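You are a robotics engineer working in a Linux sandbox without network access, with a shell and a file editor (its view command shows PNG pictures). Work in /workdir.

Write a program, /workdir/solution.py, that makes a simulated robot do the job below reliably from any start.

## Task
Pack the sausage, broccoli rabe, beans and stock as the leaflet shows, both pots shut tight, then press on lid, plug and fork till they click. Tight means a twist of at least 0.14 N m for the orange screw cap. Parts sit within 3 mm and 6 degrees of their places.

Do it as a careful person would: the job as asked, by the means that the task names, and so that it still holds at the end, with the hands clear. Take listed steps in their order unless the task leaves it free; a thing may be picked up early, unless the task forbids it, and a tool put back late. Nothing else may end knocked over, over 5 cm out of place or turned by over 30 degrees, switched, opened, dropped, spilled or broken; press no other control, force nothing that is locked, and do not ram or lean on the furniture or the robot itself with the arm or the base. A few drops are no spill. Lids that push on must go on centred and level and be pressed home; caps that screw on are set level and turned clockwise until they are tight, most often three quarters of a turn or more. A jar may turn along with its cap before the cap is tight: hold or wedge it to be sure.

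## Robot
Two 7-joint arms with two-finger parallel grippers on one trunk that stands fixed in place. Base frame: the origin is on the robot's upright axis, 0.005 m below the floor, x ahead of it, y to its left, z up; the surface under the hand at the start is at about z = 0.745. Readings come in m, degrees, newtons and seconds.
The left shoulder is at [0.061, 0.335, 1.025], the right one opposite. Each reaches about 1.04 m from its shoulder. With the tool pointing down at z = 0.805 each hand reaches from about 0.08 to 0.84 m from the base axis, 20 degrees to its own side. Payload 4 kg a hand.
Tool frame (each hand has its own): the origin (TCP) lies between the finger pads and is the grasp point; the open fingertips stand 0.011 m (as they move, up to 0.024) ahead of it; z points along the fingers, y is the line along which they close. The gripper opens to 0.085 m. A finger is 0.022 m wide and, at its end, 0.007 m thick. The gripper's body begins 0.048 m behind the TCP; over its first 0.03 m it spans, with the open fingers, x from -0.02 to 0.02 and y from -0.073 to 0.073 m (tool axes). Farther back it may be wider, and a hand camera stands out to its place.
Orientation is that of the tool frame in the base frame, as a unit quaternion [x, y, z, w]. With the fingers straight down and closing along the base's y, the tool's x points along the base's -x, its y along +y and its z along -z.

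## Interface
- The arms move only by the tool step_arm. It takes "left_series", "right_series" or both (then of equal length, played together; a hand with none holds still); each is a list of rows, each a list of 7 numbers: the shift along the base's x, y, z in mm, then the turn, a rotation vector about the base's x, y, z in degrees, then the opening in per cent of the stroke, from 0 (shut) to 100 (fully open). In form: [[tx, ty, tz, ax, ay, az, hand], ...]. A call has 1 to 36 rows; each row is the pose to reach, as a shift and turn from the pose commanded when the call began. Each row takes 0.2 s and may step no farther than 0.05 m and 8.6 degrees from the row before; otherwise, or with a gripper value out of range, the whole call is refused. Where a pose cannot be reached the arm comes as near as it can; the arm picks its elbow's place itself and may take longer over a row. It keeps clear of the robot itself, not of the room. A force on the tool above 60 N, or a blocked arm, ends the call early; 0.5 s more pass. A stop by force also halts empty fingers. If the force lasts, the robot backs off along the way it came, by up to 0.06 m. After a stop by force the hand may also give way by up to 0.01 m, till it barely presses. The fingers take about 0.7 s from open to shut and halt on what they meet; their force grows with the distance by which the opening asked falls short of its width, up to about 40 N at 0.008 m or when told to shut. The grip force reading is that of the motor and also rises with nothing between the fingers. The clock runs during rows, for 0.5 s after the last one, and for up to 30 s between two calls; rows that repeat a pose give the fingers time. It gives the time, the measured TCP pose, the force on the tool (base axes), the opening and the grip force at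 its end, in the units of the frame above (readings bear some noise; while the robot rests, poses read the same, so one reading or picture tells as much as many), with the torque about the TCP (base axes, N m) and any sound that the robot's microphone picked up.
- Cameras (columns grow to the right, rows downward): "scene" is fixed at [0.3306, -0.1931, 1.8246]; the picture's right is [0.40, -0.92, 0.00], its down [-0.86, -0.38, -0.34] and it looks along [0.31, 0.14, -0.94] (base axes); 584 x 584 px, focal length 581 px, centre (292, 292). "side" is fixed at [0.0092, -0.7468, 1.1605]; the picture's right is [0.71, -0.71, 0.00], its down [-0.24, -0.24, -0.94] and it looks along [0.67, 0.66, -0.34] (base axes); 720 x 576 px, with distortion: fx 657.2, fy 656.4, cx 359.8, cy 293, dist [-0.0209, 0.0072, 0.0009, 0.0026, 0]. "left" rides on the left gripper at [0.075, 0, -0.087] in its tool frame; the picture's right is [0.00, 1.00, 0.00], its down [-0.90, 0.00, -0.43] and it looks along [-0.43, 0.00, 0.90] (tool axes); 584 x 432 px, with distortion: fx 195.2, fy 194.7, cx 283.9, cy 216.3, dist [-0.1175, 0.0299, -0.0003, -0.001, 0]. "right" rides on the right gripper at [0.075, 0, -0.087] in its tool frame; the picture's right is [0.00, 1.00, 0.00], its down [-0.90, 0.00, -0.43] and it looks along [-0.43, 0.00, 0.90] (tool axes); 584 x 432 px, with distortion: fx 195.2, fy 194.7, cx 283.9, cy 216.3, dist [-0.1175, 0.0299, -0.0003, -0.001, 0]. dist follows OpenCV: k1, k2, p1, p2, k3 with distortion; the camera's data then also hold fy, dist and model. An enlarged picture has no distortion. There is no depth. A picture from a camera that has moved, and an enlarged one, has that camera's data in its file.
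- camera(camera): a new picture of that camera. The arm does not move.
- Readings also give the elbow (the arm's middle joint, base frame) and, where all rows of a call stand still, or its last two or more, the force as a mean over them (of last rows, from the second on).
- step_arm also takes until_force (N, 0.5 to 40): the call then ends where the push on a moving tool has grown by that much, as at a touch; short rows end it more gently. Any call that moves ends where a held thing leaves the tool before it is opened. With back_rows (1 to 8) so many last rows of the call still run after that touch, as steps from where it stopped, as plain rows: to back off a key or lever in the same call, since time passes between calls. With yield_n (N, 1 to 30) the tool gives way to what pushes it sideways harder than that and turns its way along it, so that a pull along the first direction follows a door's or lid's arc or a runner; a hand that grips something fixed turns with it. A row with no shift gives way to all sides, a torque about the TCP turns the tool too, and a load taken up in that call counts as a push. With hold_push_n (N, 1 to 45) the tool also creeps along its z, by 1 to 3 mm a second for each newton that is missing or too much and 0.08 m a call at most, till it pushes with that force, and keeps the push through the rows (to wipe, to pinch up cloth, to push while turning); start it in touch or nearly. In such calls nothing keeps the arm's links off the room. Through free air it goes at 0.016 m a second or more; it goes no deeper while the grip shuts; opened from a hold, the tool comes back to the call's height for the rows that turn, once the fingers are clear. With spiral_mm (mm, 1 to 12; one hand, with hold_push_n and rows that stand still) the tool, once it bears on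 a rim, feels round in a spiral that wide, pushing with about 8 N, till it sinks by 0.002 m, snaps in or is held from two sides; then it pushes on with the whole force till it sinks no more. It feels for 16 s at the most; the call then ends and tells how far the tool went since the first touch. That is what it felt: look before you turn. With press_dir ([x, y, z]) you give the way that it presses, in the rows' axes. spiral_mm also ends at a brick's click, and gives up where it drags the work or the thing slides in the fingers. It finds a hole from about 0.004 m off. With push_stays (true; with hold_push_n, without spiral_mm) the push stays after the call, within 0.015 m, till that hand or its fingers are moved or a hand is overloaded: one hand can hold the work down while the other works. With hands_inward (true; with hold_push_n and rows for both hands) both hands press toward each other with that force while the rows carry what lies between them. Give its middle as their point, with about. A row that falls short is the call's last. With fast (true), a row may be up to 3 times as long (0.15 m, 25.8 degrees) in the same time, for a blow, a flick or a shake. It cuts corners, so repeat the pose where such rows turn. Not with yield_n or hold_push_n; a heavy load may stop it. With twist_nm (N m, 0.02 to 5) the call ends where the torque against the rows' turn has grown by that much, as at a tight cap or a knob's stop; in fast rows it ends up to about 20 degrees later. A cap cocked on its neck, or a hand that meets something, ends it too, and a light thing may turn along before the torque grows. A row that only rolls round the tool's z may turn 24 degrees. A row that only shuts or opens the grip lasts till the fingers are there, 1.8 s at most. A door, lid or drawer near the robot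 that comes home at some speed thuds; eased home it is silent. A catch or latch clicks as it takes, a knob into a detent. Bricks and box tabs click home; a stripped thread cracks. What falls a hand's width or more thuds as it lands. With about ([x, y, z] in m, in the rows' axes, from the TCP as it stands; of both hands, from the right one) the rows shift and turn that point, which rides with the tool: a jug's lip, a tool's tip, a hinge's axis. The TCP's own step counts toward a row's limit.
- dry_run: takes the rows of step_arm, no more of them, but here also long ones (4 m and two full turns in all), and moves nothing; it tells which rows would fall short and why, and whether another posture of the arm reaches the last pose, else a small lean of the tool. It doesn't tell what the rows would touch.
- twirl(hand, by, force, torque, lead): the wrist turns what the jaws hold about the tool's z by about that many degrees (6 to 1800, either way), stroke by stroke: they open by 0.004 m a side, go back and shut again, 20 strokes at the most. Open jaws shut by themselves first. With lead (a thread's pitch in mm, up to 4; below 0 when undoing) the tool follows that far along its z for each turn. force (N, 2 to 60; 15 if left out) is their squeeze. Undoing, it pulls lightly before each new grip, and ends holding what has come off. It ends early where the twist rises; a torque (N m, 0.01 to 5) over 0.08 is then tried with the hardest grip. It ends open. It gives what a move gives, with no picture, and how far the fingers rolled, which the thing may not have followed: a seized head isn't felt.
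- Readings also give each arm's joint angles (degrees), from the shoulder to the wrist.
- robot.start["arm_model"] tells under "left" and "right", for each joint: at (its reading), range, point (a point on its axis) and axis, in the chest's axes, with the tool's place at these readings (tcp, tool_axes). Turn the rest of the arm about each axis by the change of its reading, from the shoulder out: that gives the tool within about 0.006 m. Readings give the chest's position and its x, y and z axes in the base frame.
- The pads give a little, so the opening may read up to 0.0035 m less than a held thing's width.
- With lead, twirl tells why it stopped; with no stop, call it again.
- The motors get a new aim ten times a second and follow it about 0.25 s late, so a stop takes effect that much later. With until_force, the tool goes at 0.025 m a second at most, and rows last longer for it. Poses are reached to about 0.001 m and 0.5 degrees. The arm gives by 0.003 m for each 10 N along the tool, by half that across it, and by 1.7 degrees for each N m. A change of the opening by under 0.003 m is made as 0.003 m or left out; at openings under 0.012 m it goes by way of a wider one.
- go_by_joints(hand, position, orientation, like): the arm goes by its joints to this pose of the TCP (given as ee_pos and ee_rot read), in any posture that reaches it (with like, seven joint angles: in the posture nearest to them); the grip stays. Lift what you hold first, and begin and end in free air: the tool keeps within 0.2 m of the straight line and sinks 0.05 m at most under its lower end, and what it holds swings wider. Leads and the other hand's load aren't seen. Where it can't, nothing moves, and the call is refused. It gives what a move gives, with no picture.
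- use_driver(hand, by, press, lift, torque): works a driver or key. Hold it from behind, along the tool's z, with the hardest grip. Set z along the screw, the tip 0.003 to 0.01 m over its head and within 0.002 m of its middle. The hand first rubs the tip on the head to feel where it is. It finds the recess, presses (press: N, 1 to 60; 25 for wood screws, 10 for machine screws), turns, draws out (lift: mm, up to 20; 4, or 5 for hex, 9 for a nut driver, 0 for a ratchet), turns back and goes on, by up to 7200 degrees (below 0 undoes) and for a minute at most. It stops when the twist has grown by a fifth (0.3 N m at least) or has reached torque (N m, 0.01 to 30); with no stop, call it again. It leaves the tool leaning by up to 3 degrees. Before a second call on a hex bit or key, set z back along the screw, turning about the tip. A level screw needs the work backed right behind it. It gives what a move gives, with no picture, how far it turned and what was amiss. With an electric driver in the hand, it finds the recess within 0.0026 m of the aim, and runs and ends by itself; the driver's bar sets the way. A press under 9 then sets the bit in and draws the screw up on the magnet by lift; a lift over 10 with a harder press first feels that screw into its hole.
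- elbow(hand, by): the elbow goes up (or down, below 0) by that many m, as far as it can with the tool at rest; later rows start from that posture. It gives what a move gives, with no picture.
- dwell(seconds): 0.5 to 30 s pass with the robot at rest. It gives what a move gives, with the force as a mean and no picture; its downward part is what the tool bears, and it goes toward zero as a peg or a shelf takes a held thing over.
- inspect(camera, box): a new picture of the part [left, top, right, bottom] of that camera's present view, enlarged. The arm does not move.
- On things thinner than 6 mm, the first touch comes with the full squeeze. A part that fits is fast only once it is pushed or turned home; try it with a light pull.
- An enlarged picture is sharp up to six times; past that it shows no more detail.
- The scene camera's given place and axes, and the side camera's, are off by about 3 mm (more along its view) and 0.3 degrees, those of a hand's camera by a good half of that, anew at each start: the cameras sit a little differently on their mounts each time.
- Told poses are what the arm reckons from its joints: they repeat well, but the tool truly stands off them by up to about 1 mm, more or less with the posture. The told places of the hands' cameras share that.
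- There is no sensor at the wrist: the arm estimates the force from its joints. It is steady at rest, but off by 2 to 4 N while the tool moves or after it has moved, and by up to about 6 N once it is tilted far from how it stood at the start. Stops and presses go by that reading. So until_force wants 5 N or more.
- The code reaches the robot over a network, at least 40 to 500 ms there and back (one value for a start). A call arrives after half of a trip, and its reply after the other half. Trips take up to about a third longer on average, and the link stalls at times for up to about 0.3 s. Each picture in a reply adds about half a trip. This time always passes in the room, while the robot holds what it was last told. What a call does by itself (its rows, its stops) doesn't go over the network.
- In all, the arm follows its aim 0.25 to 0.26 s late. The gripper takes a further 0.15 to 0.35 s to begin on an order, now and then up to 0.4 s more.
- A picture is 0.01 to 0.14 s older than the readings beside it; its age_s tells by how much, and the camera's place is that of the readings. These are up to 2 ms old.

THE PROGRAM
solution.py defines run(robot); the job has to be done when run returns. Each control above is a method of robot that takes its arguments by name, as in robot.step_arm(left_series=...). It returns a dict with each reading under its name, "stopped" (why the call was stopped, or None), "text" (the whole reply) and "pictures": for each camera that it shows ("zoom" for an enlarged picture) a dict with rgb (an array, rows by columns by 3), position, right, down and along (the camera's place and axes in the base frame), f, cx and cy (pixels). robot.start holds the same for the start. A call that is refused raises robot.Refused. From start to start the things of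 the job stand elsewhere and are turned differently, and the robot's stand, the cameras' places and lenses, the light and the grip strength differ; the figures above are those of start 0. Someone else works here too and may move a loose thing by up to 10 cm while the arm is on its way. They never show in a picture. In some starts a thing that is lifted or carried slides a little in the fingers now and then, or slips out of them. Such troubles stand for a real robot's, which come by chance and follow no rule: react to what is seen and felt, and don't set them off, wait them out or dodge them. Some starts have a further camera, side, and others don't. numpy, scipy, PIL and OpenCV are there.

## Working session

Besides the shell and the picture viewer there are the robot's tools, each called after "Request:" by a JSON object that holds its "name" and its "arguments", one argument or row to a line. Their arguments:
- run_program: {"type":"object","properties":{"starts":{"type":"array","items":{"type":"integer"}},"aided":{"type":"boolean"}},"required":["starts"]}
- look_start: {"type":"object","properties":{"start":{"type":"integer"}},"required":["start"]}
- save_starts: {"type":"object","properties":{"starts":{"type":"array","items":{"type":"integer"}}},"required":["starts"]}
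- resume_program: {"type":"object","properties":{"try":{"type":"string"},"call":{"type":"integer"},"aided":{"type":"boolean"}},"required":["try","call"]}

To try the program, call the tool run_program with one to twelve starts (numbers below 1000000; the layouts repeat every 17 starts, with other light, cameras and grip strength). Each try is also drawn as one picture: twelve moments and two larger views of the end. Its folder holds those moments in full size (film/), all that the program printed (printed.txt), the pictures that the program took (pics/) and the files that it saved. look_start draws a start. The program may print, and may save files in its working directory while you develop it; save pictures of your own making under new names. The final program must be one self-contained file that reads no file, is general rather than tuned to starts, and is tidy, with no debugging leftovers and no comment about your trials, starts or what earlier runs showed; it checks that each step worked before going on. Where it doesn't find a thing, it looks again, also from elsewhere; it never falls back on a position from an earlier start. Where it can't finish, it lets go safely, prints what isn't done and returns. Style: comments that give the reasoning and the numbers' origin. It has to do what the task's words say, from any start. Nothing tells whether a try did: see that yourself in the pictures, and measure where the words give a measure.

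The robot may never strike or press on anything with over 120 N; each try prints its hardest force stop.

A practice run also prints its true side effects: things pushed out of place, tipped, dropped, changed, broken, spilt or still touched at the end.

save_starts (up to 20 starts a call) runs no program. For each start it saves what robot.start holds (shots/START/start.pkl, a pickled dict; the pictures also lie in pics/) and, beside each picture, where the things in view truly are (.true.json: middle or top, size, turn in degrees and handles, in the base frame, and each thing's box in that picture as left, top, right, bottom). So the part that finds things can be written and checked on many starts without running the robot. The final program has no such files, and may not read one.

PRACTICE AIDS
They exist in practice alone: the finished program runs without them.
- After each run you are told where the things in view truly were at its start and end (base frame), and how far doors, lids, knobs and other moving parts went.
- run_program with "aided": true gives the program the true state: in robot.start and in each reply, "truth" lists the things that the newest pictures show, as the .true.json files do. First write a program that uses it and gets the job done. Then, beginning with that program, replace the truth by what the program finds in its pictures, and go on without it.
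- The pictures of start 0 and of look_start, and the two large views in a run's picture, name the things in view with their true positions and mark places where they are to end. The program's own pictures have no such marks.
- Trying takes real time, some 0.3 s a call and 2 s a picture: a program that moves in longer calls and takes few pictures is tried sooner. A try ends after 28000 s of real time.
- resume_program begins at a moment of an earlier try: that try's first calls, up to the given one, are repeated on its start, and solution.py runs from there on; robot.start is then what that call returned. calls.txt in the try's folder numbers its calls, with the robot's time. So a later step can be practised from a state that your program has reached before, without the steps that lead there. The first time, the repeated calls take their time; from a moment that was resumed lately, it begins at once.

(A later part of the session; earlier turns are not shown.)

```bash
cd /workdir && cat src/10_geometry.py src/20_parts.py
```

```text
"""Pack the supper box as its leaflet shows.

Order: dividers, sausages, broccoli rabe, both pots, the pots' lids, then the box lid, plug and
fork. Every part goes the same way: it is found by colour and shape, its outline is fitted in
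close pictures of a hand camera, a grip is planned that suits both its spot and its place, it is
measured again in the fingers, set down by feel, and looked at once the fingers are off it.

Units are millimetres, degrees and newtons. A pose is a 4 x 4 matrix.
"""
import contextlib
import copy
import itertools
import re
from dataclasses import dataclass, replace
from functools import cached_property, lru_cache

import cv2
import numpy as np
from scipy.spatial import KDTree
from scipy.spatial.transform import Rotation


class Setback(Exception):
    """A step did not go as planned; it may be tried again after a fresh look."""


# ------------------------------------------------------------------------------------ geometry

inv = np.linalg.inv
norm = np.linalg.norm


def shift(x=0.0, y=0.0, z=0.0):
    pose = np.eye(4)
    pose[:3, 3] = x, y, z
    return pose


def turn(x=0.0, y=0.0, z=0.0):
    """The pose that turns by this rotation vector."""
    pose = np.eye(4)
    pose[:3, :3] = cv2.Rodrigues(np.radians(np.array([x, y, z], float)))[0]
    return pose


def apply(pose, points):
    return np.asarray(points, float) @ pose[:3, :3].T + pose[:3, 3]


def moved(pose, by):
    """The pose shifted by by[:3] and turned about its own origin by by[3:], in base axes."""
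    out = turn(*by[3:]) @ pose
    out[:3, 3] = pose[:3, 3] + by[:3]
    return out


def between(start, end):
    """The shift and turn that take one pose to another: the inverse of moved."""
    spin = Rotation.from_matrix(end[:3, :3] @ start[:3, :3].T).as_rotvec(degrees=True)
    return np.r_[end[:3, 3] - start[:3, 3], spin]


def apart(one, other):
    """The distance between two poses as seen from above."""
    return norm(one[:2, 3] - other[:2, 3])


def wrap(angle, period=360):
    return (angle + period / 2) % period - period / 2


def heading(vector):
    return np.degrees(np.arctan2(vector[..., 1], vector[..., 0]))


def lean(axis):
    """The level rotation vector that tips the vertical onto this axis."""
    across = np.array([-axis[1], axis[0], 0.0])
    return across / max(norm(across), 1e-9) * np.degrees(np.arctan2(norm(across), axis[2]))


def tilt(pose):
    return norm(lean(pose[:3, 2]))


def levelled(pose):
    return moved(pose, np.r_[0, 0, 0, -lean(pose[:3, 2])])


def grid(xs, ys, zs):
    return np.array(list(itertools.product(xs, ys, zs)), float)


def rings(*levels, at=(0, 0), count=64):
    """Points round the z axis, one circle for each (radius, height)."""
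    angle = np.linspace(0, 2 * np.pi, count, endpoint=False)
    return np.vstack([np.c_[at[0] + radius * np.cos(angle), at[1] + radius * np.sin(angle),
                            np.full(count, height)] for radius, height in levels])


def slab(half_x, half_y, corner, *heights):
    """Points round a rectangle with rounded corners, at each height."""
    circles = rings(*[(corner, height) for height in heights], count=12)
    return np.vstack([circles + [x * (half_x - corner), y * (half_y - corner), 0]
                      for x in (-1, 1) for y in (-1, 1)])


def block(xs, ys, zs, corner=0.0):
    """A solid: middle, half sizes and the radius of its upright edges."""
    ends = np.array([xs, ys, zs], float)
    return np.r_[ends.mean(1), np.ptp(ends, axis=1) / 2, corner]


def drum(radius, zs, at=(0, 0)):
    return block(at[0] + np.array([-radius, radius]), at[1] + np.array([-radius, radius]), zs,
                 radius)


def distance(points, solids):
    """From each point to the nearest of the solids; below zero inside one."""
    solids = np.asarray(solids)
    corner = solids[:, 6]
    beyond = np.abs(points[:, None] - solids[:, :3]) - solids[:, 3:6]

    def joined(a, b):
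        return np.hypot(np.maximum(a, 0), np.maximum(b, 0)) + np.minimum(np.maximum(a, b), 0)

    level = joined(beyond[..., 0] + corner, beyond[..., 1] + corner) - corner
    return joined(level, beyond[..., 2]).min(1)
# --------------------------------------------------------------------------------------- parts

@dataclass(frozen=True)
class Colour:
    """A wedge in the plane of log(red / green) and log(blue / green). Shade and gloss move a
    colour along the ray from grey, so the wedge lies on that ray. Light is log(green) against
    the table's. The figures are read off pictures of the parts."""
    hue: float
    strength: tuple
    light: tuple = (-9, 9)
    spread: float = 0.1
    gloss: float = 0.0      # how much paler it may be where a lamp is mirrored in it

    def match(self, tones):
        cos, sin = np.cos(np.radians(self.hue)), np.sin(np.radians(self.hue))
        along = tones[..., 0] * cos + tones[..., 1] * sin
        across = np.abs(tones[..., 1] * cos - tones[..., 0] * sin)
        width = 0.05 + self.spread * np.abs(along)
        palest = self.strength[0] - self.gloss * np.clip(tones[..., 2] * 4 - 1.2, 0, 1)
        inside = np.minimum.reduce([along - palest, self.strength[1] - along,
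                                    width - across]) / (0.8 * width)
        lit = np.minimum(tones[..., 2] - self.light[0], self.light[1] - tones[..., 2]) / 0.3
        return np.float32(np.clip(0.5 + np.minimum(inside, lit), 0, 1))


BLUE = Colour(146, (0.065, 0.24))
CREAM = Colour(297, (0.02, 0.28), (-0.8, 9))
PAPER = Colour(300, (0.02, 0.17), (-0.5, 9))
WOOD = Colour(303, (0.28, 0.85), (-0.45, 9))
TEAL = Colour(183, (0.22, 1.3), spread=0.25)
BROWN = Colour(318, (0.32, 0.85), (-1.4, 0.2))
LEAF = Colour(250, (0.19, 2.0), (-9, 0.35), spread=0.27)
BEIGE = Colour(296, (0.15, 0.45), (-0.7, 9))
YELLOW = Colour(289, (0.30, 1.6), gloss=0.16)
GREEN = Colour(237, (0.30, 1.3))
ORANGE = Colour(312, (0.60, 1.7), spread=0.13)
RED = Colour(352, (0.45, 1.6), spread=0.15)
GREY = Colour(146, (-0.06, 0.06), (-9, -0.1))
DARK = Colour(300, (-1, 1), (-9, -0.1), spread=2)


@dataclass(frozen=True, eq=False)
class Edge:
    """The outline of some convex pieces taken together. The colour lies inside it, or round it
    for a 'window'. A 'rim' is brighter than what lies outside it. A 'line' is brighter than both
    sides, and too faint to get near by. A 'patch' has edges of its own inside, so only its colour
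    tells where it ends."""
    colour: Colour
    pieces: list
    sort: str = "body"


@dataclass(frozen=True, eq=False)
class Kind:
    """A sort of thing, with its origin under its middle. All sizes are measured in pictures."""
    name: str
    edges: list
    solids: list
    period: int = 0         # the turn after which it looks the same again; 0 if it is round
    rough: float = 0.2      # how far its outline may stray from the model
    marks: list = None      # edges that tell its two ends apart
    tips: tuple = (1, 1)    # whether its outline shows a tilt about its length, and its width
    upright: "Kind" = None  # for a part that has fallen over: the part,
    rest: np.ndarray = None     # and its pose as it lies

    @cached_property
    def points(self):
        return np.vstack([piece for edge in self.edges for piece in edge.pieces])

    @cached_property
    def shell(self):
        """Points all round the solids, no more than some 15 mm apart."""
        points = []
        for x, y, z, half_x, half_y, half_z, corner in self.solids[:5]:
            loop = cv2.convexHull(np.float32(slab(half_x, half_y, corner, 0)[:, :2]))[:, 0]
            for a, b in zip(loop, np.roll(loop, -1, axis=0)):
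                for at in np.linspace(a, b, int(norm(b - a) / 15) + 1, endpoint=False):
                    points += [(x + at[0], y + at[1], z + up * half_z) for up in (-1, 1)]
        return np.array(points)

    @cached_property
    def bounds(self):
        solids = np.array(self.solids)
        return (solids[:, :3] - solids[:, 3:6]).min(0), (solids[:, :3] + solids[:, 3:6]).max(0)

    @property
    def height(self):
        return self.bounds[1][2]

    def fallen(self, rest, period, tips=(0, 1), edges=None, marks=()):
        def laid(edges):
            return [Edge(edge.colour, [apply(rest, piece) for piece in edge.pieces], edge.sort)
                    for edge in edges]

        x, y, z = np.sort(apply(rest, self.shell), axis=0)[[0, -1]].T
        solid = block(x, y, (0, z[1]), 0 if period else x[1])
        return Kind(self.name, laid(edges or self.edges), [solid], period, self.rough, laid(marks),
                    tips, self, rest)


@dataclass(eq=False)
class Thing:
    kind: Kind
    pose: np.ndarray
    odd: bool = False       # it may lie anyhow, so it has to be looked at from two sides
    examined: bool = False  # and that has been done
    clicked: bool = False
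    corrections: int = 0    # how often it was to be set right in its place
    home: np.ndarray = None     # where it stood before the robot moved it out of the way


def capsule(radius, half_length):
    levels = [(radius * np.cos(angle), end * (half_length - radius + radius * np.sin(angle)))
              for end in (-1, 1) for angle in np.radians([0, 20, 40, 60, 80])]
    return apply(turn(y=90), rings(*levels, count=24))


# The box's x points to its pot end and its y to the bean side; the lid's axes are the same.
LANES = (-54, 0, 54)
SLOTS = (-14.9, 52.6)
BEAN_RING, STOCK_RING, VENT = (88.8, 40), (88.8, -42), (-70, 45)
FLOOR, RIM, LID_TOP = 4.0, 56.0, 60.7

WALLS = ([block((-126, 126), (y * 85.2, y * 88), (0, RIM)) for y in (-1, 1)]
         + [block((x * 123.2, x * 126), (-88, 88), (0, RIM)) for x in (-1, 1)])
FITTINGS = ([block((-106, -34), (lane + y * 14.3, lane + y * 16.7), (0, 13))
             for lane in LANES for y in (-1, 1)]
            + [block((-8.5, 46.5), (y * 25.8, y * 28.2), (0, 13)) for y in (-1, 1)]
            + [block((x - 6.5, x + 6.5), (y * 79, y * 86), (0, 49)) for x in SLOTS for y in (-1, 1)]
            + [drum(28.4, (0, 11.3), BEAN_RING), drum(25, (0, 11.3), STOCK_RING)])

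BOX = Kind("box",
           [Edge(CREAM, [slab(125.7, 87.7, 4, 4, 55.7)], "rim")],
           [block((-126, 126), (-88, 88), (0, FLOOR))] + WALLS + FITTINGS, 360,
           marks=[Edge(CREAM, [rings((28.4, 11.3), at=BEAN_RING),
                               rings((25, 11.3), at=STOCK_RING)], "rim")])
DIVIDER = Kind("divider", [Edge(TEAL, [slab(83.8, 2, 0.8, 0.5, 45.5)])],
               [block((-84, 84), (-2, 2), (0, 46))], 180, tips=(0, 1))
SAUSAGE = Kind("sausage", [Edge(BROWN, [capsule(13.1, 47.8) + [0, 0, 12.5]])],
               [block((-47, 47), (-12, 12), (0, 25), 10)], 180, 0.6, tips=(0, 1))
BUNDLE = Kind("broccoli rabe",
              [Edge(LEAF, [rings((18.7, 4.8), (19.9, 13.6), (17.6, 23.4))], "patch")],
              [drum(20, (0, 28))], rough=0.8, tips=(0, 0))
# The pots are clear: what shows is their filling, and the bean pot's rim as a faint line.
BEANS = Kind("bean pot",
             [Edge(BEIGE, [rings((24, 0.7), (23.3, 29.1))]), Edge(BEIGE, [rings((25, 36))], "line")],
             [drum(25.5, (0, 36))], rough=0.3)
STOCK = Kind("stock pot", [Edge(YELLOW, [rings((20.2, 28.8))], "patch")],
             [drum(21, (0, 30)), drum(17.3, (30, 44))], rough=0.4)
POT_LID = Kind("green lid", [Edge(GREEN, [rings((28.4, 0), (28.4, 13.2))])], [drum(28.5, (0, 15))])
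CAP = Kind("orange cap", [Edge(ORANGE, [rings((21, 0.6), (21.3, 9), (19.9, 14.8))])],
           [drum(21, (0, 15))])
LID = Kind("box lid",
           [Edge(TEAL, [slab(129.3, 91.3, 2, 0, 10.5)]),
            Edge(TEAL, [slab(118.5, 80.5, 0.1, 12.7)], "window")],
           [block((-130, 130), (-92, 92), (0, 12.7)), block((-40, 40), (-7, 7), (0, 34))]
           + [block((x - 4, x + 4), (y - 2, y + 2), (0, 24)) for x in (-40, 20) for y in (-43, -61)],
           360, marks=[Edge(Colour(175, (0.15, 1.3), spread=0.3), [rings((8.8, 12.7), at=VENT)])])
PLUG = Kind("plug",
            [Edge(RED, [rings((8.9, 3.5), (8.9, 7.5)), rings((6.9, 8), (6.9, 17.1), (5, 20))],
                  "patch")],
            [drum(9, (0, 20))])
FORK = Kind("fork",
            [Edge(GREY, [grid((-69.8, 24), (-6.7, 6.7), (1.5, 11)),
                         grid((23.9, 69.7), (-10.7, 10.7), (5.5, 7.5))])],
            [block((-70, 22), (-7, 7), (0, 13)), block((22, 70), (-11, 11), (0, 8))],
            360, 0.3, tips=(0, 1))
# The rack is a plate with two pairs of rails. From afar it is known by the dividers in it.
IN_RACK = (shift(0, -20, 5), shift(0, 20, 5))
RACK = Kind("rack",
            [Edge(WOOD, [slab(50, 31.5, 0.5, 0, 5)]
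                  + [apply(slot, slab(50, 8, 0.5, 0, 15)) for slot in IN_RACK])],
            [block((-51, 51), (-32, 32), (0, 5))]
            + [block((-51, 51), (y - 8, y + 8), (0, 20)) for y in (-20, 20)], 180, 0.4)
FULL_RACK = Kind("rack", [Edge(TEAL, [apply(slot, DIVIDER.points) for slot in IN_RACK])],
                 RACK.solids, 180)
# The leaflet leans back by 30 degrees; its origin is at its foot, and steps stand in for it.
LEAFLET = Kind("leaflet",
               [Edge(PAPER, [apply(shift(z=3) @ turn(y=30), grid([0], (-210, 210), (0, 300)))])],
               [block((z * 0.577, 170), (-210, 210), (0, z + 20)) for z in range(0, 260, 20)],
               360, 2.0)
BOARD = Kind("board", [Edge(WOOD, [slab(104, 98, 3, 0, 12)])],
             [block((-104, 104), (-98, 98), (0, 12))], 180, 1.2)
RING = Kind("wooden ring", [Edge(WOOD, [rings((16, 0), (16, 10))])], [drum(16, (0, 12))])
FOOD = (SAUSAGE, BUNDLE)

# How parts lie once they have fallen over. The plug rests on its flange and its knob. Which end
# of a pot is the open one shows by the clear stretch beyond its filling.
FALLEN = {kind.upright: kind for kind in (
    DIVIDER.fallen(shift(0, 23, 2) @ turn(x=90), 180, (1, 1)),
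    FORK.fallen(turn(y=-2.4) @ shift(0, 6.5, 10) @ turn(x=90), 360),
    BUNDLE.fallen(shift(-14, 0, 19) @ turn(y=90), 360, (0, 0)),
    PLUG.fallen(shift(z=7.8) @ turn(y=99) @ shift(z=-11), 360),
    BEANS.fallen(shift(-15, 0, 24.7) @ turn(y=88), 360, edges=BEANS.edges[:1],
                 marks=[Edge(BEIGE, [rings((24, 0), (25.3, 36))])]),
    STOCK.fallen(shift(-15, 0, 21) @ turn(y=91), 360,
                 edges=[Edge(YELLOW, [rings((19.6, 1.5), (19.6, 28.8))], "patch")],
                 marks=[Edge(YELLOW, [rings((21, 0), (21, 30)), rings((17.3, 30), (17.3, 44))])]))}
INVERTED = {kind: kind.fallen(shift(z=kind.height) @ turn(x=180), kind.period, kind.tips)
            for kind in (BUNDLE, POT_LID, CAP, FORK)}
# One hand can't turn these upright, so they are passed to the other.
PASSED = (FALLEN[DIVIDER], FALLEN[FORK], *INVERTED.values())


def postures(kind):
    """The kinds as which a part may be met with, as far as their outlines differ."""
    kind = kind.upright or kind
    return [kind, FALLEN[kind]] if kind in FALLEN else [kind]


@dataclass(frozen=True)
class Hold:
    """A way to hold a kind of part."""
    tip: float              # height of the fingertips over the part's foot
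    width: float            # what the jaws read on it
    squeeze: float          # the opening asked for; food dents from 7 N, and 2 mm short gives 6
    free: float             # the least opening that lets it go
    shifts: tuple = (0,)    # where along the pads the part may be taken, the best first
    pitch: float = 45       # how far the hand may lean when it puts the part in its place
    drops: tuple = (0,)     # from how high it may be let go, where the fingers lack room
    aside: float = 0        # how far off the part's middle the jaws meet
    angle: float = 0        # the pads' turn from the part's length
    feel: float = 0         # how much deeper the fingers go if they meet no ground
    cost: float = 0


HOLDS = {
    DIVIDER: [Hold(tip, 3, 0, 12, (0, -25, 25), cost=cost) for tip, cost in ((26, 0), (36, 12))],
    # Right beside the board a sausage can only be taken at half its height.
    SAUSAGE: [Hold(tip, 24, 22, 29, (0, -12, 12, -24, 24), drops=(0, 3, 5, 7, 10, 14), cost=cost)
              for tip, cost in ((7, 0), (13, 12))],
    BUNDLE: [Hold(15, 37.5, 35, 42, drops=(0, 2, 4, 7))],
    BEANS: [Hold(24, 50, 46, 55, pitch=30)],
    STOCK: [Hold(33, 34, 29, 41, pitch=30)],
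    POT_LID: [Hold(3, 57, 52, 61, pitch=30)],
    CAP: [Hold(3, 41.5, 35, 46, pitch=20)],
    LID: [Hold(15.5, 13, 0, 22), Hold(15.5, 79, 60, 85, angle=90, cost=8)],     # by its handle
    PLUG: [Hold(9.5, 13, 0, 20)],
    FORK: [Hold(2.5, 13, 0, 20, (-20,))],       # there the fingers come down between the clips
    BOX: [Hold(38, 2, 0, 12, (18, -70, 90), 30, aside=y) for y in (-86.5, 86.5)],  # by a wall
    # What is to be passed on is held so that the other hand has room: the fork by its head.
    FALLEN[DIVIDER]: [Hold(3, 44, 30, 49, (-45, 45, -65, 65, -77, 77), 20, feel=9)],
    FALLEN[FORK]: [Hold(6, 2, 0, 16, (38,))],
    INVERTED[FORK]: [Hold(2.5, 21, 0, 28, (35,))],
    INVERTED[BUNDLE]: [Hold(10, 37.5, 35, 42)],
    INVERTED[POT_LID]: [Hold(3, 57, 52, 61)],
    INVERTED[CAP]: [Hold(3, 41.5, 35, 46)],
    FALLEN[BUNDLE]: [Hold(9, 37.5, 35, 42, (4,))],
    FALLEN[BEANS]: [Hold(13, 49.5, 45, 55, (7,))],
    FALLEN[STOCK]: [Hold(9, 41.5, 36, 47, (4,))],
    FALLEN[PLUG]: [Hold(1.6, 14, 0, 22, (8,))],
}


@dataclass(frozen=True, eq=False)
class Place:
    """Where a part ends, in the box's axes."""
    kind: Kind
    pose: np.ndarray
    proud: float = 3.0      # how much higher it may stand once it has entered its seat
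    push: float = 0.0       # the first push on a part that clicks home


# The leaflet's steps in their order. Within a step the order is free.
STEPS = [
    [Place(DIVIDER, shift(x, 0, FLOOR) @ turn(z=90)) for x in SLOTS],
    [Place(SAUSAGE, shift(-70, lane, FLOOR)) for lane in LANES],
    [Place(BUNDLE, shift(18.8, lane, FLOOR)) for lane in LANES],
    [Place(BEANS, shift(*BEAN_RING, FLOOR)), Place(STOCK, shift(*STOCK_RING, FLOOR))],
    [Place(POT_LID, shift(*BEAN_RING, 30), 4.5, 18), Place(CAP, shift(*STOCK_RING, 37.5), 6.5)],
    [Place(LID, shift(z=LID_TOP - 12.7), 4.5, 30)],
    [Place(PLUG, shift(*VENT, LID_TOP - 3.5), 2.5, 20)],
    [Place(FORK, shift(10, -52, LID_TOP), 6.0, 22)],
]
PLACES = [place for step in STEPS for place in step]

# From close by a camera often sees only the box's long sides; the dividers then fix the rest.
DIVIDED_BOX = Kind("box", BOX.edges + [Edge(TEAL, [apply(place.pose, DIVIDER.points)])
                                       for place in STEPS[0]], BOX.solids, 360)

HOVER = 60.0        # the hand looks at a part, and comes down on it, from this far above
CAP_START = 40.0    # the cap's first turn, in the jaws; there is no room for them to go round
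ON_CAP = 18.0       # the opening at which both fingertips stand on the cap's top
STRAY = 45.0        # how far the box may end from where it stood; the task allows 50
NEAR_ENOUGH = 0.8   # share of the allowed offset; the rest is for the error in measuring it
TIGHT = 0.16        # N m; the task asks for 0.14
```

```bash
cd /workdir && cat src/30_arm.py src/40_view.py
```

```text
# ---------------------------------------------------------------------------------------- arms

DOWN = turn(x=180)          # fingers straight down, camera toward +x
STROKE = 85.0
PAD_HALF = 11.0             # half a finger's width
PAD_THICK = 7.5
WRIST = 309.6               # from the wrist's centre to the TCP, by the arm model
SPAN = (252.0, 729.0)       # shoulder to wrist with the elbow just inside its range of 2..145
TWIST_LIMIT = 160.0         # the last joint stops at 175
BEND_LIMIT = 108.0          # the wrist bends to 117
UPPER_ARM, FOREARM = 420.8, 314.3


def tip_ahead(gap):
    """How far the fingertips stand ahead of the TCP: they swing on 57.5 mm links, from 11 mm
    when open to 24 mm when shut."""
    return np.sqrt(57.5 ** 2 - (gap / 2 - 5.7) ** 2) - 33.0


def hand_pieces(gap):
    """The corners of the gripper's convex pieces in the tool frame, as its camera shows them:
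    a pad, its narrower back, and the knuckle that flares out from 38 mm above the tip."""
    tip, inner = tip_ahead(gap), gap / 2
    finger = [grid((-PAD_HALF, PAD_HALF), (inner, inner + PAD_THICK), (tip, tip - 37.5)),
              grid((-7.5, 7.5), (inner + PAD_THICK, inner + 13.3), (tip - 6.5, tip - 38)),
              np.vstack([grid((-13.5, 13.5), (inner + 2, inner + 13.3), [tip - 38]),
                         grid((-13.5, 13.5), (inner + 2, inner + 31.5), [tip - 48])]),
              np.vstack([grid((-20, 20), (inner + 2, inner + 31.5), [tip - 48]),
                         grid((-20, 20), (5, max(63, inner + 31.5)), [-80])])]
    return finger + [piece * [1, -1, 1] for piece in finger] + [
        grid((-20, 20), (-40, 40), (-48, -80))]


@lru_cache(maxsize=None)
def hand_points(gap):
    """Points on the hand for clearance checks: close enough on the fingers that no rib of the
    box fits between two of them, sparser on the palm, the wrist and the camera."""
    points = []
    for piece in hand_pieces(gap):
        for a, b in itertools.combinations(range(8), 2):
            if a ^ b in (1, 2, 4):
                low = min(piece[a, 2], piece[b, 2]) > tip_ahead(gap) - 49
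                count = int(norm(piece[a] - piece[b]) / (3.5 if low else 12)) + 2
                points.append(np.linspace(piece[a], piece[b], count))
    camera = grid((-23, 0, 23), (-23, 0, 23), (2, -26))
    points += [rings((40, -78), (48, -130), (48, -190), (48, -250), count=10),
               apply(shift(75, 0, -87) @ turn(y=-25.5), camera)]
    return np.unique(np.vstack(points).round(2), axis=0)


class Arm:
    """One arm. It keeps the commanded pose, because rows count from that and not from the
    measured one."""

    def __init__(self, robot, side):
        self.robot, self.side = robot, side
        self.reading = robot.start
        self.aim, self.opening = self.pose, min(self.gap, STROKE)
        self.clicks = 0
        self.hold = None        # how the jaws last shut on a part
        self.outward = outward = 1 if side == "left" else -1
        self.shoulder = np.array([60.0, 330.0 * outward, 1024.7])
        # Beside the trunk the arm hides nothing of the table from the scene camera.
        self.home = shift(250, 650 * outward, 1000) @ turn(z=60 * outward) @ DOWN

    def read(self, name):
        return np.array(self.reading[f"{self.side}_{name}"], float)

    @property
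    def pose(self):
        pose = shift(*self.read("ee_pos") * 1000)
        pose[:3, :3] = Rotation.from_quat(self.read("ee_rot")).as_matrix()
        return pose

    @property
    def gap(self):
        return float(self.read("finger_gap")) * 1000

    @property
    def force(self):
        return self.read("wrist_force")

    def twist(self, poses):
        """The tool's turn against the line from the shoulder: near enough the last joint's."""
        yaw = np.arctan2(poses[..., 1, 0] + poses[..., 0, 1], poses[..., 0, 0] - poses[..., 1, 1])
        return wrap(np.degrees(yaw) - heading(poses[..., :3, 3] - self.shoulder))

    def polar(self, pose):
        """Azimuth, radius and height about the shoulder, then the tool's lean and twist."""
        offset = pose[:2, 3] - self.shoulder[:2]
        tipped = lean(apply(turn(z=-heading(offset)), -pose[:3, 2]))
        return np.r_[heading(offset), norm(offset), pose[2, 3], tipped[:2], self.twist(pose)]

    def from_polar(self, azimuth, radius, height, lean_x, lean_y, twist):
        return (shift(*self.shoulder[:2]) @ turn(z=azimuth) @ shift(radius, 0, height)
                @ turn(lean_x, lean_y) @ turn(z=twist) @ DOWN)

    def wrist(self, poses):
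        return poses[..., :3, 3] - WRIST * poses[..., :3, 2] - self.shoulder

    def reaches(self, poses, rise=0.0, spare=0.0):
        """Whether each pose, and the one that much above it, can be had with the elbow up."""
        wrist = self.wrist(poses)
        spans = norm([wrist, wrist + [0, 0, rise]], axis=-1)
        span = np.clip(spans[0], *SPAN)[..., None]
        along = wrist / span
        up = np.array([0, 0, 1.0]) - along[..., 2:] * along
        cos = (FOREARM ** 2 + span ** 2 - UPPER_ARM ** 2) / (2 * FOREARM * span)
        forearm = cos * along - np.sqrt(1 - cos ** 2) * up / norm(up, axis=-1, keepdims=True)
        return (((spans > SPAN[0] + spare) & (spans < SPAN[1] - spare)).all(0)
                & ((forearm * poses[..., :3, 2]).sum(-1) > np.cos(np.radians(BEND_LIMIT)))
                & (np.abs(self.twist(poses)) < TWIST_LIMIT - spare))

    def within_reach(self, pose):
        """The pose, drawn level toward the shoulder or away from it as far as the arm needs."""
        wrist = self.wrist(pose)
        span = np.clip(norm(wrist), SPAN[0] + 2, SPAN[1] - 2)
        level = np.sqrt(span ** 2 - wrist[2] ** 2)
        return shift(*wrist[:2] * (level / norm(wrist[:2]) - 1)) @ pose

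    def follow(self, poses, **guards):
        """Goes through the poses, one row each. False if it was stopped on the way."""
        for first in range(0, len(poses), 24):      # keeps a call's turn under half a circle
            some = poses[first:first + 24]
            rows = [[*map(float, between(self.aim, pose)), float(self.opening / STROKE * 100)]
                    for pose in some]
            self.reading = self.robot.step_arm(**{f"{self.side}_series": rows}, **guards)
            text = self.reading["text"]
            self.clicks += bool(re.search("^heard.*(snap|click)", text, re.MULTILINE))
            if self.reading["stopped"] or "out of reach" in text:
                self.aim = self.pose
                return False
            self.aim = some[-1]
        return True

    def towards(self, goal, step):
        way = between(self.aim, goal)
        count = int(max(norm(way[:3]) / step, norm(way[3:]) / 7)) + 1
        return [moved(self.aim, way * (row + 1) / count) for row in range(count)]

    def line(self, goal, step=15.0, rest=1, **guards):
        """Goes straight to the goal and rests there for some rows, as the arm follows late."""
        return self.follow(self.towards(goal, step) + [goal] * rest, **guards)

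    def route(self, goal, height, inward=0.0):
        """Poses up to the height, round the shoulder and down to the goal, bowed inward by that
        much. Going by azimuth and twist keeps the last joint off its stop; starting and ending
        softly keeps open pots calm."""
        start, end = self.polar(self.aim), self.polar(goal)
        if abs(start[5]) > 140 and start[5] * self.outward * self.read("joint angles")[6] > 0:
            start[5] -= 360 * np.sign(start[5])     # the joint is wound the other way round
        corners = np.array([start, start, end, end])
        corners[1:3, 2] = np.maximum(corners[1:3, 2], height)
        poses = []
        for a, b, bow in zip(corners, corners[1:], (0, inward, 0)):
            way = b - a
            length = norm([np.radians(way[0]) * max(a[1], b[1]), abs(way[1]) + np.pi * bow, way[2]])
            angle = abs(way[0] + way[5]) + norm(way[3:5]) + abs(way[0]) * np.radians(
                max(norm(a[3:5]), norm(b[3:5])))
            if length > 0.5 or angle > 0.2:
                speed = np.convolve(np.ones(int(max(length / 40, angle / 6.5)) + 1), np.ones(3))
                for share in np.cumsum(speed) / speed.sum():
                    polar = a + way * share
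                    polar[1] -= bow * np.sin(np.pi * share)
                    poses.append(self.within_reach(self.from_polar(*polar)))
        return poses + [goal] * 2

    def lower(self, goal, slow):
        """Straight down to the goal or to a touch, the last stretch at 7 mm a second so that the
        touch is gentle. 6 N is just above what the force reading strays by."""
        slow = np.clip(self.aim[2, 3] - goal[2, 3], 0, slow)
        poses = [shift(z=height) @ goal for height in np.arange(0, slow, 1.4)[::-1]]
        return self.follow(self.towards(shift(z=slow) @ goal, 5) + poses + [goal], until_force=6.0)

    def rise(self, by):
        return self.line(self.within_reach(shift(z=by) @ self.aim))

    def loaded(self, force):
        """The aim that makes the tool, now just touching, push down with about that force.
        The arm gives by 1 mm for each newton at 870 mm from the shoulder and less nearer in. It
        also gives outward; aiming a third as far inward keeps the box from sliding."""
        azimuth, radius = self.polar(self.aim)[:2]
        depth = force * radius / 870
        return shift(*apply(turn(z=azimuth), [-0.33 * depth, 0, -depth])) @ self.aim

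    def push(self, force):
        """Pushes what the jaws hold down, then eases off where it has got to."""
        start = self.aim
        self.line(self.loaded(force), step=4)
        self.line(shift(z=min(self.pose[2, 3] - start[2, 3], 0)) @ start, step=8)

    def press(self, force):
        """One push, too short for the arm to take itself for blocked, and back to a bare touch."""
        start, way = self.aim, between(self.aim, self.loaded(force))
        shares = (0.15, 0.35, 0.55, 0.8, 1, 1, 0.6, 0.3, 0.1, 0)
        if not self.follow([moved(start, way * share) for share in shares]):
            self.line(start)

    def jaws(self, gap):
        """Sets the opening and waits for the fingers, which may begin up to 0.75 s late."""
        gap = min(gap, STROKE)
        if abs(gap - self.opening) < 0.1:
            return
        self.opening = gap
        self.follow([self.aim] * 3)
        for _ in range(4):
            before = self.gap
            if abs(before - gap) < 1 and self.read("gripper_force") < 3:
                break
            self.follow([self.aim])
            if abs(self.gap - before) < 0.4:
                break

    def grip(self, hold):
        """Shuts the jaws on a part no harder than it needs: a bundle is up to 4 mm narrower one
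        way than another. The jaws make no step under 3 mm, so each new try starts from open."""
        self.hold = hold
        for tighter in (0, 1.2, 2.4, 3.6) if hold.squeeze else (0,):
            if tighter:
                self.jaws(hold.free)
            self.jaws(hold.squeeze - tighter)
            if self.read("gripper_force") > 4.6:
                break
        if not self.holds():
            self.jaws(hold.free)
        return self.holds()

    def holds(self):
        return (max(0.87 * self.hold.width - 1.5, 0.6) < self.gap < self.hold.width + 5.5
                and self.read("gripper_force") > 2)

    def raise_elbow(self):
        """Turning the tool lets the elbow sink sideways; the reach checks assume it is up."""
        if abs(self.read("joint angles")[2]) > 20 and apart(self.aim, self.home) > 20:
            self.reading = self.robot.elbow(hand=self.side, by=0.3)

    def unwind(self):
        """At home: back to the plain posture, shoulder forward and elbow up. A move by the joints
        swings the hand about, so it is made nowhere else."""
        self.reading = self.robot.go_by_joints(
            hand=self.side, position=(self.home[:3, 3] / 1000).tolist(),
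            orientation=Rotation.from_matrix(self.home[:3, :3]).as_quat().tolist(),
            like=[-60.0 * self.outward, 11.0, 0.0, 103.0, 0.0, 66.0, 0.0])
        self.aim = self.pose if self.reading["stopped"] else self.home
# ------------------------------------------------------------------------------------- cameras

def camera_pose(picture):
    pose = shift(*np.array(picture["position"], float) * 1000)
    pose[:3, :3] = np.array([picture["right"], picture["down"], picture["along"]], float).T
    return pose


def project(picture, pose, points):
    """Where points fall in a picture; those behind the lens land far outside it."""
    x, y, depth = apply(inv(pose), points).T
    x, y = x / np.maximum(depth, 1e-3), y / np.maximum(depth, 1e-3)
    if picture.get("dist") is not None:
        k1, k2, p1, p2, k3 = picture["dist"]
        r2 = np.minimum(x * x + y * y, 9.0)
        radial = 1 + r2 * (k1 + r2 * (k2 + r2 * k3))
        x, y = (x * radial + 2 * p1 * x * y + p2 * (r2 + 2 * x * x),
                y * radial + 2 * p2 * x * y + p1 * (r2 + 2 * y * y))
    pixels = np.c_[x * picture["f"] + picture["cx"],
                   y * picture.get("fy", picture["f"]) + picture["cy"]]
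    return np.clip(pixels - 0.5, -2e4, 2e4)


def sample(image, pixels):
    return cv2.remap(image, np.float32(pixels), None, cv2.INTER_LINEAR,
                     borderMode=cv2.BORDER_REPLICATE)


class View:
    """A picture with the place of its camera."""

    def __init__(self, camera, picture, pose, covers):
        self.camera, self.picture = camera, picture
        self.screens = []       # (pose, solids) that may stand between the camera and a part
        self.contrast = 1.0     # what is left of it where the picture is taken through the lid
        self.place(pose)
        self.rgb = cv2.GaussianBlur(np.asarray(picture["rgb"], np.float32), (0, 0), 0.8)
        self.size = np.array(self.rgb.shape[1::-1])
        self.covered = cv2.dilate(self.paint(covers), np.ones((5, 5), np.uint8))
        self.table = np.ones_like(self.covered)     # where things are sought

    def place(self, pose):
        self.pose, self.eye = pose, pose[:3, 3]

    def pixels(self, points):
        return project(self.picture, self.pose, points)

    def colours(self, points):
        """The picture at a sheet of points."""
        return sample(self.rgb, self.pixels(points.reshape(-1, 3)).reshape(*points.shape[:2], 2))

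    def tones(self, colours):
        red, green, blue = np.moveaxis(np.log(colours + 8), -1, 0)     # 8 tames grain in the dark
        return np.stack([red - green, blue - green, green], -1) - self.camera.cast

    def paint(self, pieces):
        """A mask of the convex pieces."""
        mask = np.zeros(self.rgb.shape[:2], np.uint8)
        for piece in pieces:
            cv2.fillConvexPoly(mask, cv2.convexHull(np.int32(self.pixels(piece).round())), 1)
        return mask

    def under(self, mask, pixels):
        column, row = np.clip(pixels.round(), 0, self.size - 1).astype(int).T
        return mask[row, column] > 0

    def shows(self, pixels):
        inside = ((pixels > 2) & (pixels < self.size - 3)).all(1)
        return inside & ~self.under(self.covered, pixels)

    def screened(self, points):
        rays = (self.eye - points) / norm(self.eye - points, axis=1, keepdims=True)
        steps = (points[:, None] + np.arange(4, 75, 4)[:, None] * rays[:, None]).reshape(-1, 3)
        hidden = np.zeros(len(steps), bool)
        for pose, solids in self.screens:
            hidden |= distance(apply(inv(pose), steps), solids) < 1
        return hidden.reshape(len(points), -1).any(1)

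    def cover(self, kind, pose):
        """Leaves a thing out of all that is sought in this picture from now on, but not where
        other things may lie on it."""
        if kind not in (BOX, BOARD, RACK):
            self.covered |= cv2.dilate(np.uint8(figure(kind, pose, self.paint)[0]),
                                       np.ones((3, 3), np.uint8))

    def keep_to_table(self, level):
        """Leaves out what lies over 40 mm beyond the blue table top, such as other tables."""
        blue = np.uint8(BLUE.match(self.tones(cv2.blur(self.rgb, (5, 5)))) > 0.5)
        blue = cv2.morphologyEx(blue, cv2.MORPH_OPEN, np.ones((7, 7), np.uint8))
        _, labels, stats, _ = cv2.connectedComponentsWithStats(blue)
        areas = np.r_[0, stats[1:, cv2.CC_STAT_AREA]]
        self.table = np.zeros_like(blue)
        if areas.any():
            hull = cv2.convexHull(cv2.findNonZero(np.uint8(areas[labels] > areas.max() / 20)))
            margin = 40 * self.picture["f"] / (self.eye[2] - level)
            cv2.polylines(cv2.fillConvexPoly(self.table, hull, 1), [hull], True, 1, int(2 * margin))


class Camera:
    """The scene camera, or the one on an arm's hand."""

    def __init__(self, robot, name, arm=None):
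        self.robot, self.name, self.arm = robot, name, arm
        self.lens = robot.start["pictures"][name]
        self.mount = inv(self.carrier) @ camera_pose(self.lens)
        self.stood = self.carrier       # the carrier's pose at the last picture
        self.error = np.eye(4)          # takes the told place to the true one, in carrier axes
        self.cast = np.zeros(3)

    @property
    def carrier(self):
        return self.arm.pose if self.arm else np.eye(4)

    def look(self, points=None, margin=0.0):
        """A new picture; with points, one enlarged round them."""
        if points is None:
            picture = self.robot.camera(camera=self.name)["pictures"][self.name]
        else:
            pose = self.carrier @ self.mount
            size = np.array(np.shape(self.lens["rgb"])[1::-1])
            pixels = np.clip(project(self.lens, pose, points), 0, size)
            border = 2 * margin * self.lens["f"] / norm(points.mean(0) - pose[:3, 3])
            share = np.clip(((np.ptp(pixels, axis=0) + border) / size).max(), 1 / 6, 1)
            corner = np.clip((pixels.min(0) + pixels.max(0) - share * size) / 2,
                             0, (1 - share) * size)
            box = [int(edge) for edge in (*corner, *(corner + share * size))]
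            picture = self.robot.inspect(camera=self.name, box=box)["pictures"]["zoom"]
        # The picture is newer than the last reading, so it tells better where the hand rests.
        self.stood = camera_pose(picture) @ inv(self.mount)
        covers = hand_pieces(self.arm.gap) if self.arm else []
        return View(self, picture, self.stood @ self.error @ self.mount,
                    [apply(self.stood, piece) for piece in covers])

    def balance(self, view):
        """Takes this camera's colour cast and brightness from the table top, which is the bluest
        of the colours that fill much of a picture."""
        pixels = cv2.blur(view.rgb, (5, 5))[view.covered == 0][::23]
        offs = view.tones(pixels) - [-0.12, 0.08, 0]

        def like(off):
            return offs[norm(offs[:, :2] - off[:2], axis=1) < 0.035]

        common = [off for off in offs[::29] if len(like(off)) > 0.04 * len(offs)]
        off = max(common or offs[:1], key=lambda off: off[1] - off[0])
        for _ in range(5):
            off = np.median(like(off), axis=0)
        self.cast = self.cast + off
```

```bash
cd /workdir && cat src/50_fit.py
```

```text
# ----------------------------------------------------------------------------- fitting outlines

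FLAT = (8, 8, 1.2, 0.05, 0.05, 8)       # doubt in the pose of a thing that stands on known ground
SURE = 0.55                             # the least share of an outline that a picture must bear out
CLEAR = 0.8                             # false fits reach up to 0.7, true ones mostly over 0.9


def outline(view, pieces, spacing):
    """Points along the pieces' joint outline, with the way along it and the way out of it."""
    found = []
    for piece in pieces:
        local = apply(inv(view.pose), piece)
        flat = np.float32(local[:, :2] / np.maximum(local[:, 2:], 1))
        corners = piece[cv2.convexHull(flat, returnPoints=False)[:, 0]]
        sides = np.roll(corners, -1, axis=0) - corners
        rays = (corners - view.eye) / norm(corners - view.eye, axis=1, keepdims=True)
        out = np.cross(sides, rays)
        lengths = norm(out, axis=1) + 1e-9          # as foreshortened in the picture
        marks = np.arange(spacing / 2, lengths.sum(), spacing)
        side = np.searchsorted(np.cumsum(lengths), marks)
        along, out = sides[side] / lengths[side, None], out[side] / lengths[side, None]
        points = corners[side] + along * (marks - np.cumsum(lengths)[side] + lengths[side])[:, None]
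        others = view.paint([other for other in pieces if other is not piece])
        free = ~view.under(others, view.pixels(points + out))
        found.append(np.stack([points, along, out])[:, free])
    return np.concatenate(found, axis=1)


def trace(view, edge, pose, span, sharp):
    """Seeks the edge within a span to both sides of where the pose puts it: roughly by colour,
    or sharply by the steepest change. Gives points, their way out, offsets and their merit,
    which is below zero where the point is hidden."""
    pieces = [apply(pose, piece) for piece in edge.pieces]
    spacing = np.clip(np.ptp(np.vstack(edge.pieces), axis=0).max() / 40, 0.6, 3)
    points, along, out = outline(view, pieces, spacing)
    offsets = np.arange(-16, 17) * span / 12
    sheet = points[:, None] + offsets[:, None] * out[:, None]
    colours = np.mean([view.colours(sheet + aside * spacing * along[:, None])
                       for aside in (-0.4, 0, 0.4)], axis=0)
    match = edge.colour.match(view.tones(colours))

    def sides(values, near, far):
        return [np.mean([values[:, 4 + way * k:29 + way * k] for k in range(near, far + 1)], axis=0)
                for way in (-1, 1)]

    inner, outer = sides(match, 1, 4)
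    merit = outer - inner if edge.sort == "window" else inner - outer
    bright = colours.mean(2)
    level = bright.mean(1, keepdims=True) + 20
    if edge.sort == "line":
        merit = (bright[:, 4:29] - np.maximum(*sides(bright, 4, 4))) / level * 25
    elif edge.sort == "rim":
        merit = np.subtract(*sides(bright, 1, 3)) / level * 8 / view.contrast
    elif sharp and edge.sort != "patch":
        change = norm(np.subtract(*sides(colours, 1, 3)), axis=2) / level
        merit = change * (2 + 4 * np.clip(merit.max(1, keepdims=True), 0, 1))
    weighed = merit * (1 - 0.4 * (offsets[4:29] / span) ** 2)
    top = weighed.argmax(1)
    peak = np.maximum(merit - 0.7 * merit[np.arange(len(top)), top, None], 0) * (
        np.abs(np.arange(25) - top[:, None]) < 4) + 1e-9
    shown = (view.shows(view.pixels(points)) & view.shows(view.pixels(points + 1.5 * out))
             & ~view.screened(points))
    return (points, out, peak @ offsets[4:29] / peak.sum(1),
            np.where(shown, np.clip(weighed.max(1), 0, 1), -1))


def fit(views, kind, pose, doubt, span=8):
    """Moves a pose till the thing's outline lies on the pictures' edges. Doubt is how far the
    pose may be off, along and about its length, its width and the vertical; it settles what the
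    pictures leave open, mainly depth. Also gives the share of the outline in view that the
    pictures bear out."""
    guess = pose
    axes = np.kron(np.eye(2), turn(z=heading(pose[:3, 1]) - 90)[:3, :3])
    stiffness = axes / np.square(doubt) @ axes.T
    finest = max(1.5, 2 * min(norm(pose[:3, 3] - view.eye) / view.picture["f"] for view in views))
    stages = [(wide, False) for wide in (32, 32, 16, 16, 8, 8, 4) if wide <= span]
    for span, sharp in stages + [(finest + 1, True), (finest, True), (finest, True)]:
        traces = [trace(view, edge, pose, span, sharp) for view in views for edge in kind.edges
                  if sharp or edge.sort != "line"]
        points, out, offset, merit = map(np.concatenate, zip(*traces))
        slopes = np.c_[out, np.radians(np.cross(points - pose[:3, 3], out))]
        step = np.zeros(6)
        # Neighbouring points err alike, so the whole outline counts as some 20 measurements.
        for scatter in np.geomspace(span, max(span / 6, 1.5 * kind.rough), 4):
            weight = np.maximum(merit, 0) ** 2 * 20 / len(merit) * (1.5 / scatter) ** 2 / (
                1 + ((offset - slopes @ step) / scatter) ** 2) ** 2
            step = np.linalg.solve(slopes.T * weight @ slopes + stiffness,
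                                   slopes.T * weight @ offset + stiffness @ between(pose, guess))
        pose = moved(pose, step)
    borne = (merit > 0.3) & (np.abs(offset - slopes @ step) < finest / 4 + 1.5 * kind.rough)
    return pose, borne.sum() / max((merit >= 0).sum(), 0.2 * len(merit))


def surest(fits):
    """The first fit that is borne out beyond doubt, else the best."""
    best = None
    for result in fits:
        best = max(best or result, result, key=lambda result: result[1])
        if best[1] > 0.9:
            break
    return best


def hunt(view, kind, pose, doubt):
    """Fits from the pose and then from all round it, as one fit may catch on a nearby edge."""
    starts = [(pose, 4)] + [(shift(*aside) @ pose, span) for span in (16, 8) for aside in [
        (0, 0, 0), *rings((9, 0), count=6)]]
    return surest(fit([view], kind, start, doubt, span) for start, span in starts)


def figure(kind, pose, paint):
    """Masks of where the thing shows its colour, and of a band round that where it should not.
    The band is widest at the ends, so that a piece of something longer is no match."""
    middle = kind.points.mean(0)
    body, *inner = kind.edges
    inside = paint([apply(pose, piece) for piece in body.pieces])
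    for edge in inner:
        if edge.sort == "window":
            inside &= 1 - paint([apply(pose, piece) for piece in edge.pieces])
    size = np.ptp(kind.points[:, :2], axis=0)
    growth = np.r_[1 + np.clip(0.35 * size, 12, 40) / size, 1]
    return inside > 0, paint([apply(pose, middle + (piece - middle) * growth)
                              for piece in body.pieces]) > inside


def likeness(view, kind, pose):
    """How well the colours bear the pose out, from 0 to 1."""
    means = []
    for mask in figure(kind, pose, view.paint):
        match = kind.edges[0].colour.match(view.tones(view.rgb[mask & (view.covered == 0)]))
        means.append(match.sum() / max(len(match), 0.4 * mask.sum(), 1))
    return means[0] - means[1]


def credible(views, kind, pose, support, least):
    """A sharp outline makes up for a poor match of colour, as of a sausage on sunny wood."""
    like = np.mean([likeness(view, kind, pose) for view in views])
    return support > least and like > (0.02 if support > CLEAR else 0.2)


def facing(view, kind, pose, doubt, span):
    """Fits a thing, each way round if its colour leaves that in doubt."""
    def clarity(result):
        merit = np.concatenate([trace(view, edge, result[0], 2.0, True)[3]
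                                for edge in kind.marks or kind.edges])
        return np.where(merit < 0, 0.3, merit).mean() + (kind not in (BOX, LID)) * result[1]

    ways = (2 if (kind.upright or kind) in (BOX, LID, FORK, BOARD) else
            kind.period // 45 if kind.upright and not kind.upright.period else 1)
    return max((fit([view], kind, pose @ turn(z=kind.period * way / ways), doubt, span)
                for way in range(ways)), key=clarity)


def leaning(kind, pose):
    """Poses that look much like this one: of a thing that fell and came to rest on something."""
    middle = shift(z=kind.height / 2)
    yield pose
    for slope in (25, 50) * any(kind.tips):
        for side in range(0, 360, 90 if all(kind.tips) else 180):
            yield pose @ middle @ turn(*apply(turn(z=side), [0, slope, 0])) @ inv(middle)


def close_up(view, middle, radius):
    """The tones on a sheet that faces the camera, four to the mm, with each one's offset from the
    middle in the sheet's axes, and those axes."""
    axes = turn(*lean(view.eye - middle))
    xs, ys = np.meshgrid(*[np.arange(-radius, radius, 0.25)] * 2)
    offsets = np.stack([xs, ys, 0 * xs], -1)
    colours = cv2.GaussianBlur(view.colours(middle + apply(axes, offsets)), (0, 0), 1.5)
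    return view.tones(colours), offsets, axes


def bundle_axis(views, middle):
    """A bundle's axis, pointing up. Its outline is too round to tell it, but its stems, which are
    its strongest green, are wound round the axis. Good to some 5 degrees."""
    tangents, weights = [np.eye(3)[:2]], [[1e-6] * 2]
    for view in views:
        tones, offsets, axes = close_up(view, middle, 21)
        on = (norm(offsets, axis=2) < 17.5) & (LEAF.match(tones) > 0.5)
        if on.any():
            dy, dx = (slope[on] for slope in np.gradient(tones[..., 2]))
            x, y, _ = 0.93 * offsets[on].T      # its surface is nearer than the sheet
            along = np.cross(np.c_[x, y, np.sqrt(19 ** 2 - x * x - y * y)], np.c_[dx, dy, 0 * dx])
            strength = norm(tones[on, :2], axis=1)
            weight = np.clip(strength / np.percentile(strength, 95) - 0.4, 0, 1) ** 2
            weight *= np.hypot(dx, dy)
            tangents.append(apply(axes, along / (norm(along, axis=1, keepdims=True) + 1e-9)))
            weights.append(weight / (weight.sum() + 1e-9))
    tangents, weights, axis = np.vstack(tangents), np.concatenate(weights), np.zeros(3)
    for _ in range(6):
        agreeing = weights / (1 + (tangents @ axis / 0.2) ** 2)
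        axis = np.linalg.eigh(tangents.T * agreeing @ tangents)[1][:, 0]
    return axis if axis[2] > 0 else -axis


def bundle_posture(views, thing):
    """A bundle's kind and pose. On its side it rests with its florets lower than its foot.
    From a lean of 12 degrees it rights itself, so only what is more counts."""
    middle = apply(thing.pose, [0, 0, thing.kind.height / 2])
    axis = bundle_axis(views, middle)
    slope = norm(lean(axis))
    if slope > 66:
        return FALLEN[BUNDLE], shift(*middle) @ turn(z=heading(-axis)) @ shift(z=-19)
    return BUNDLE, (shift(*middle) @ turn(*lean(axis) * (1 - 12 / max(slope, 12)))
                    @ shift(z=-BUNDLE.height / 2))


def upside_down(views, kind, pose):
    """Whether a bundle shows its smooth foot, where the tones change by 0.03 a mm against 0.1 or
    more among the florets; or a pot's lid its hollow, which is darker than the rim round it."""
    if kind is BUNDLE:
        tops = [close_up(view, apply(pose, [0, 0, 26]), 6.5)[0] for view in views]
        return np.median([np.hypot(*np.gradient(norm(top[..., :2], axis=2), 0.25))
                          for top in tops]) < 0.055
    circles = rings(*[(kind.bounds[1][0] - inset, 14) for inset in (1.6, 5.5)]).reshape(2, -1, 3)
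    return kind in (POT_LID, CAP) and np.median(
        [np.subtract(*view.tones(view.colours(apply(pose, circles)))[..., 2]) for view in views]) > 0.1


def candidates(view, kind, middle, radius, count, angles=None):
    """Rough poses where the thing may stand within a radius of the middle, the best first.
    The picture is laid flat at the thing's own height and matched with its figure at each turn."""
    size = np.ptp(kind.points[:, :2], axis=0).max()
    cell = max(2.0, size / 70)
    height = middle[2] + kind.points[:, 2].mean()
    half = int(0.8 * size / cell) + 8
    steps = np.arange(-radius - half * cell, radius + half * cell, cell)
    xs, ys = np.meshgrid(middle[0] + steps, middle[1] + steps)
    sheet = np.stack([xs, ys, np.full_like(xs, height)], -1)
    pixels = view.pixels(sheet.reshape(-1, 3))
    shown = view.shows(pixels).reshape(xs.shape)
    match = np.where(shown, kind.edges[0].colour.match(view.tones(view.colours(sheet))), 0.25)

    def paint(pieces):
        mask = np.zeros((2 * half + 1,) * 2, np.uint8)
        for piece in pieces:
            rays = piece - view.eye
            flat = (view.eye + rays * (height - view.eye[2]) / rays[:, 2:] - middle)[:, :2]
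            cv2.fillConvexPoly(mask, cv2.convexHull(np.int32((flat / cell + half).round())), 1)
        return mask

    best, turns = np.zeros(xs.shape), np.zeros(xs.shape)
    for angle in angles or range(0, kind.period or 1, 6):
        inside, band = figure(kind, shift(*middle) @ turn(z=angle), paint)
        pattern = inside / inside.sum() - band / max(band.sum(), 1)
        score = cv2.filter2D(np.float32(match), -1, np.float32(pattern))
        turns[score > best] = angle
        best = np.maximum(best, score)
    best *= view.under(view.table, pixels).reshape(xs.shape)
    best *= np.hypot(xs - middle[0], ys - middle[1]) < radius
    poses = []
    while len(poses) < count and best.max() > 0.2:
        peak = np.unravel_index(best.argmax(), best.shape)
        poses.append(shift(xs[peak], ys[peak], middle[2]) @ turn(z=turns[peak]))
        best[distance(apply(inv(poses[-1]), sheet.reshape(-1, 3)) * [1, 1, 0], kind.solids[:2])
             .reshape(xs.shape) < 15] = 0
    return poses


def seek(view, kinds, middle, radius, count=1, angles=None, least=0.25, closer=None):
    """The likeliest so many things of these kinds, on the level of the middle. Closer gives an
    enlarged picture of a candidate, in which to judge it."""
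    roughs = itertools.zip_longest(*[
        [(kind, pose) for pose in candidates(view, kind, np.asarray(middle), radius, count + 3,
                                             angles)] for kind in kinds])
    rated = []

    def best(least):
        things = []
        for score, thing in sorted(rated, key=lambda pair: -pair[0]):
            if score > least and all(apart(thing.pose, other.pose) > 25 for other in things):
                things.append(thing)
        return things[:count]

    for rivals in roughs:
        for kind, rough in filter(None, rivals):
            close, size = closer(kind, rough) if closer else view, np.ptp(kind.points)
            pose, support = facing(close, kind, rough, (20, 20, 0.5, 0.01, 0.01, 20),
                                   8 if size < 150 else 16 if size < 300 else 32)
            rated.append((likeness(close, kind, pose) * (0.5 + support) - 0.1 * bool(kind.upright),
                          Thing(kind, pose)))
        if len(best(0.8)) == count:     # nothing but the thing sought scores over 0.45
            break
    return best(least)
```

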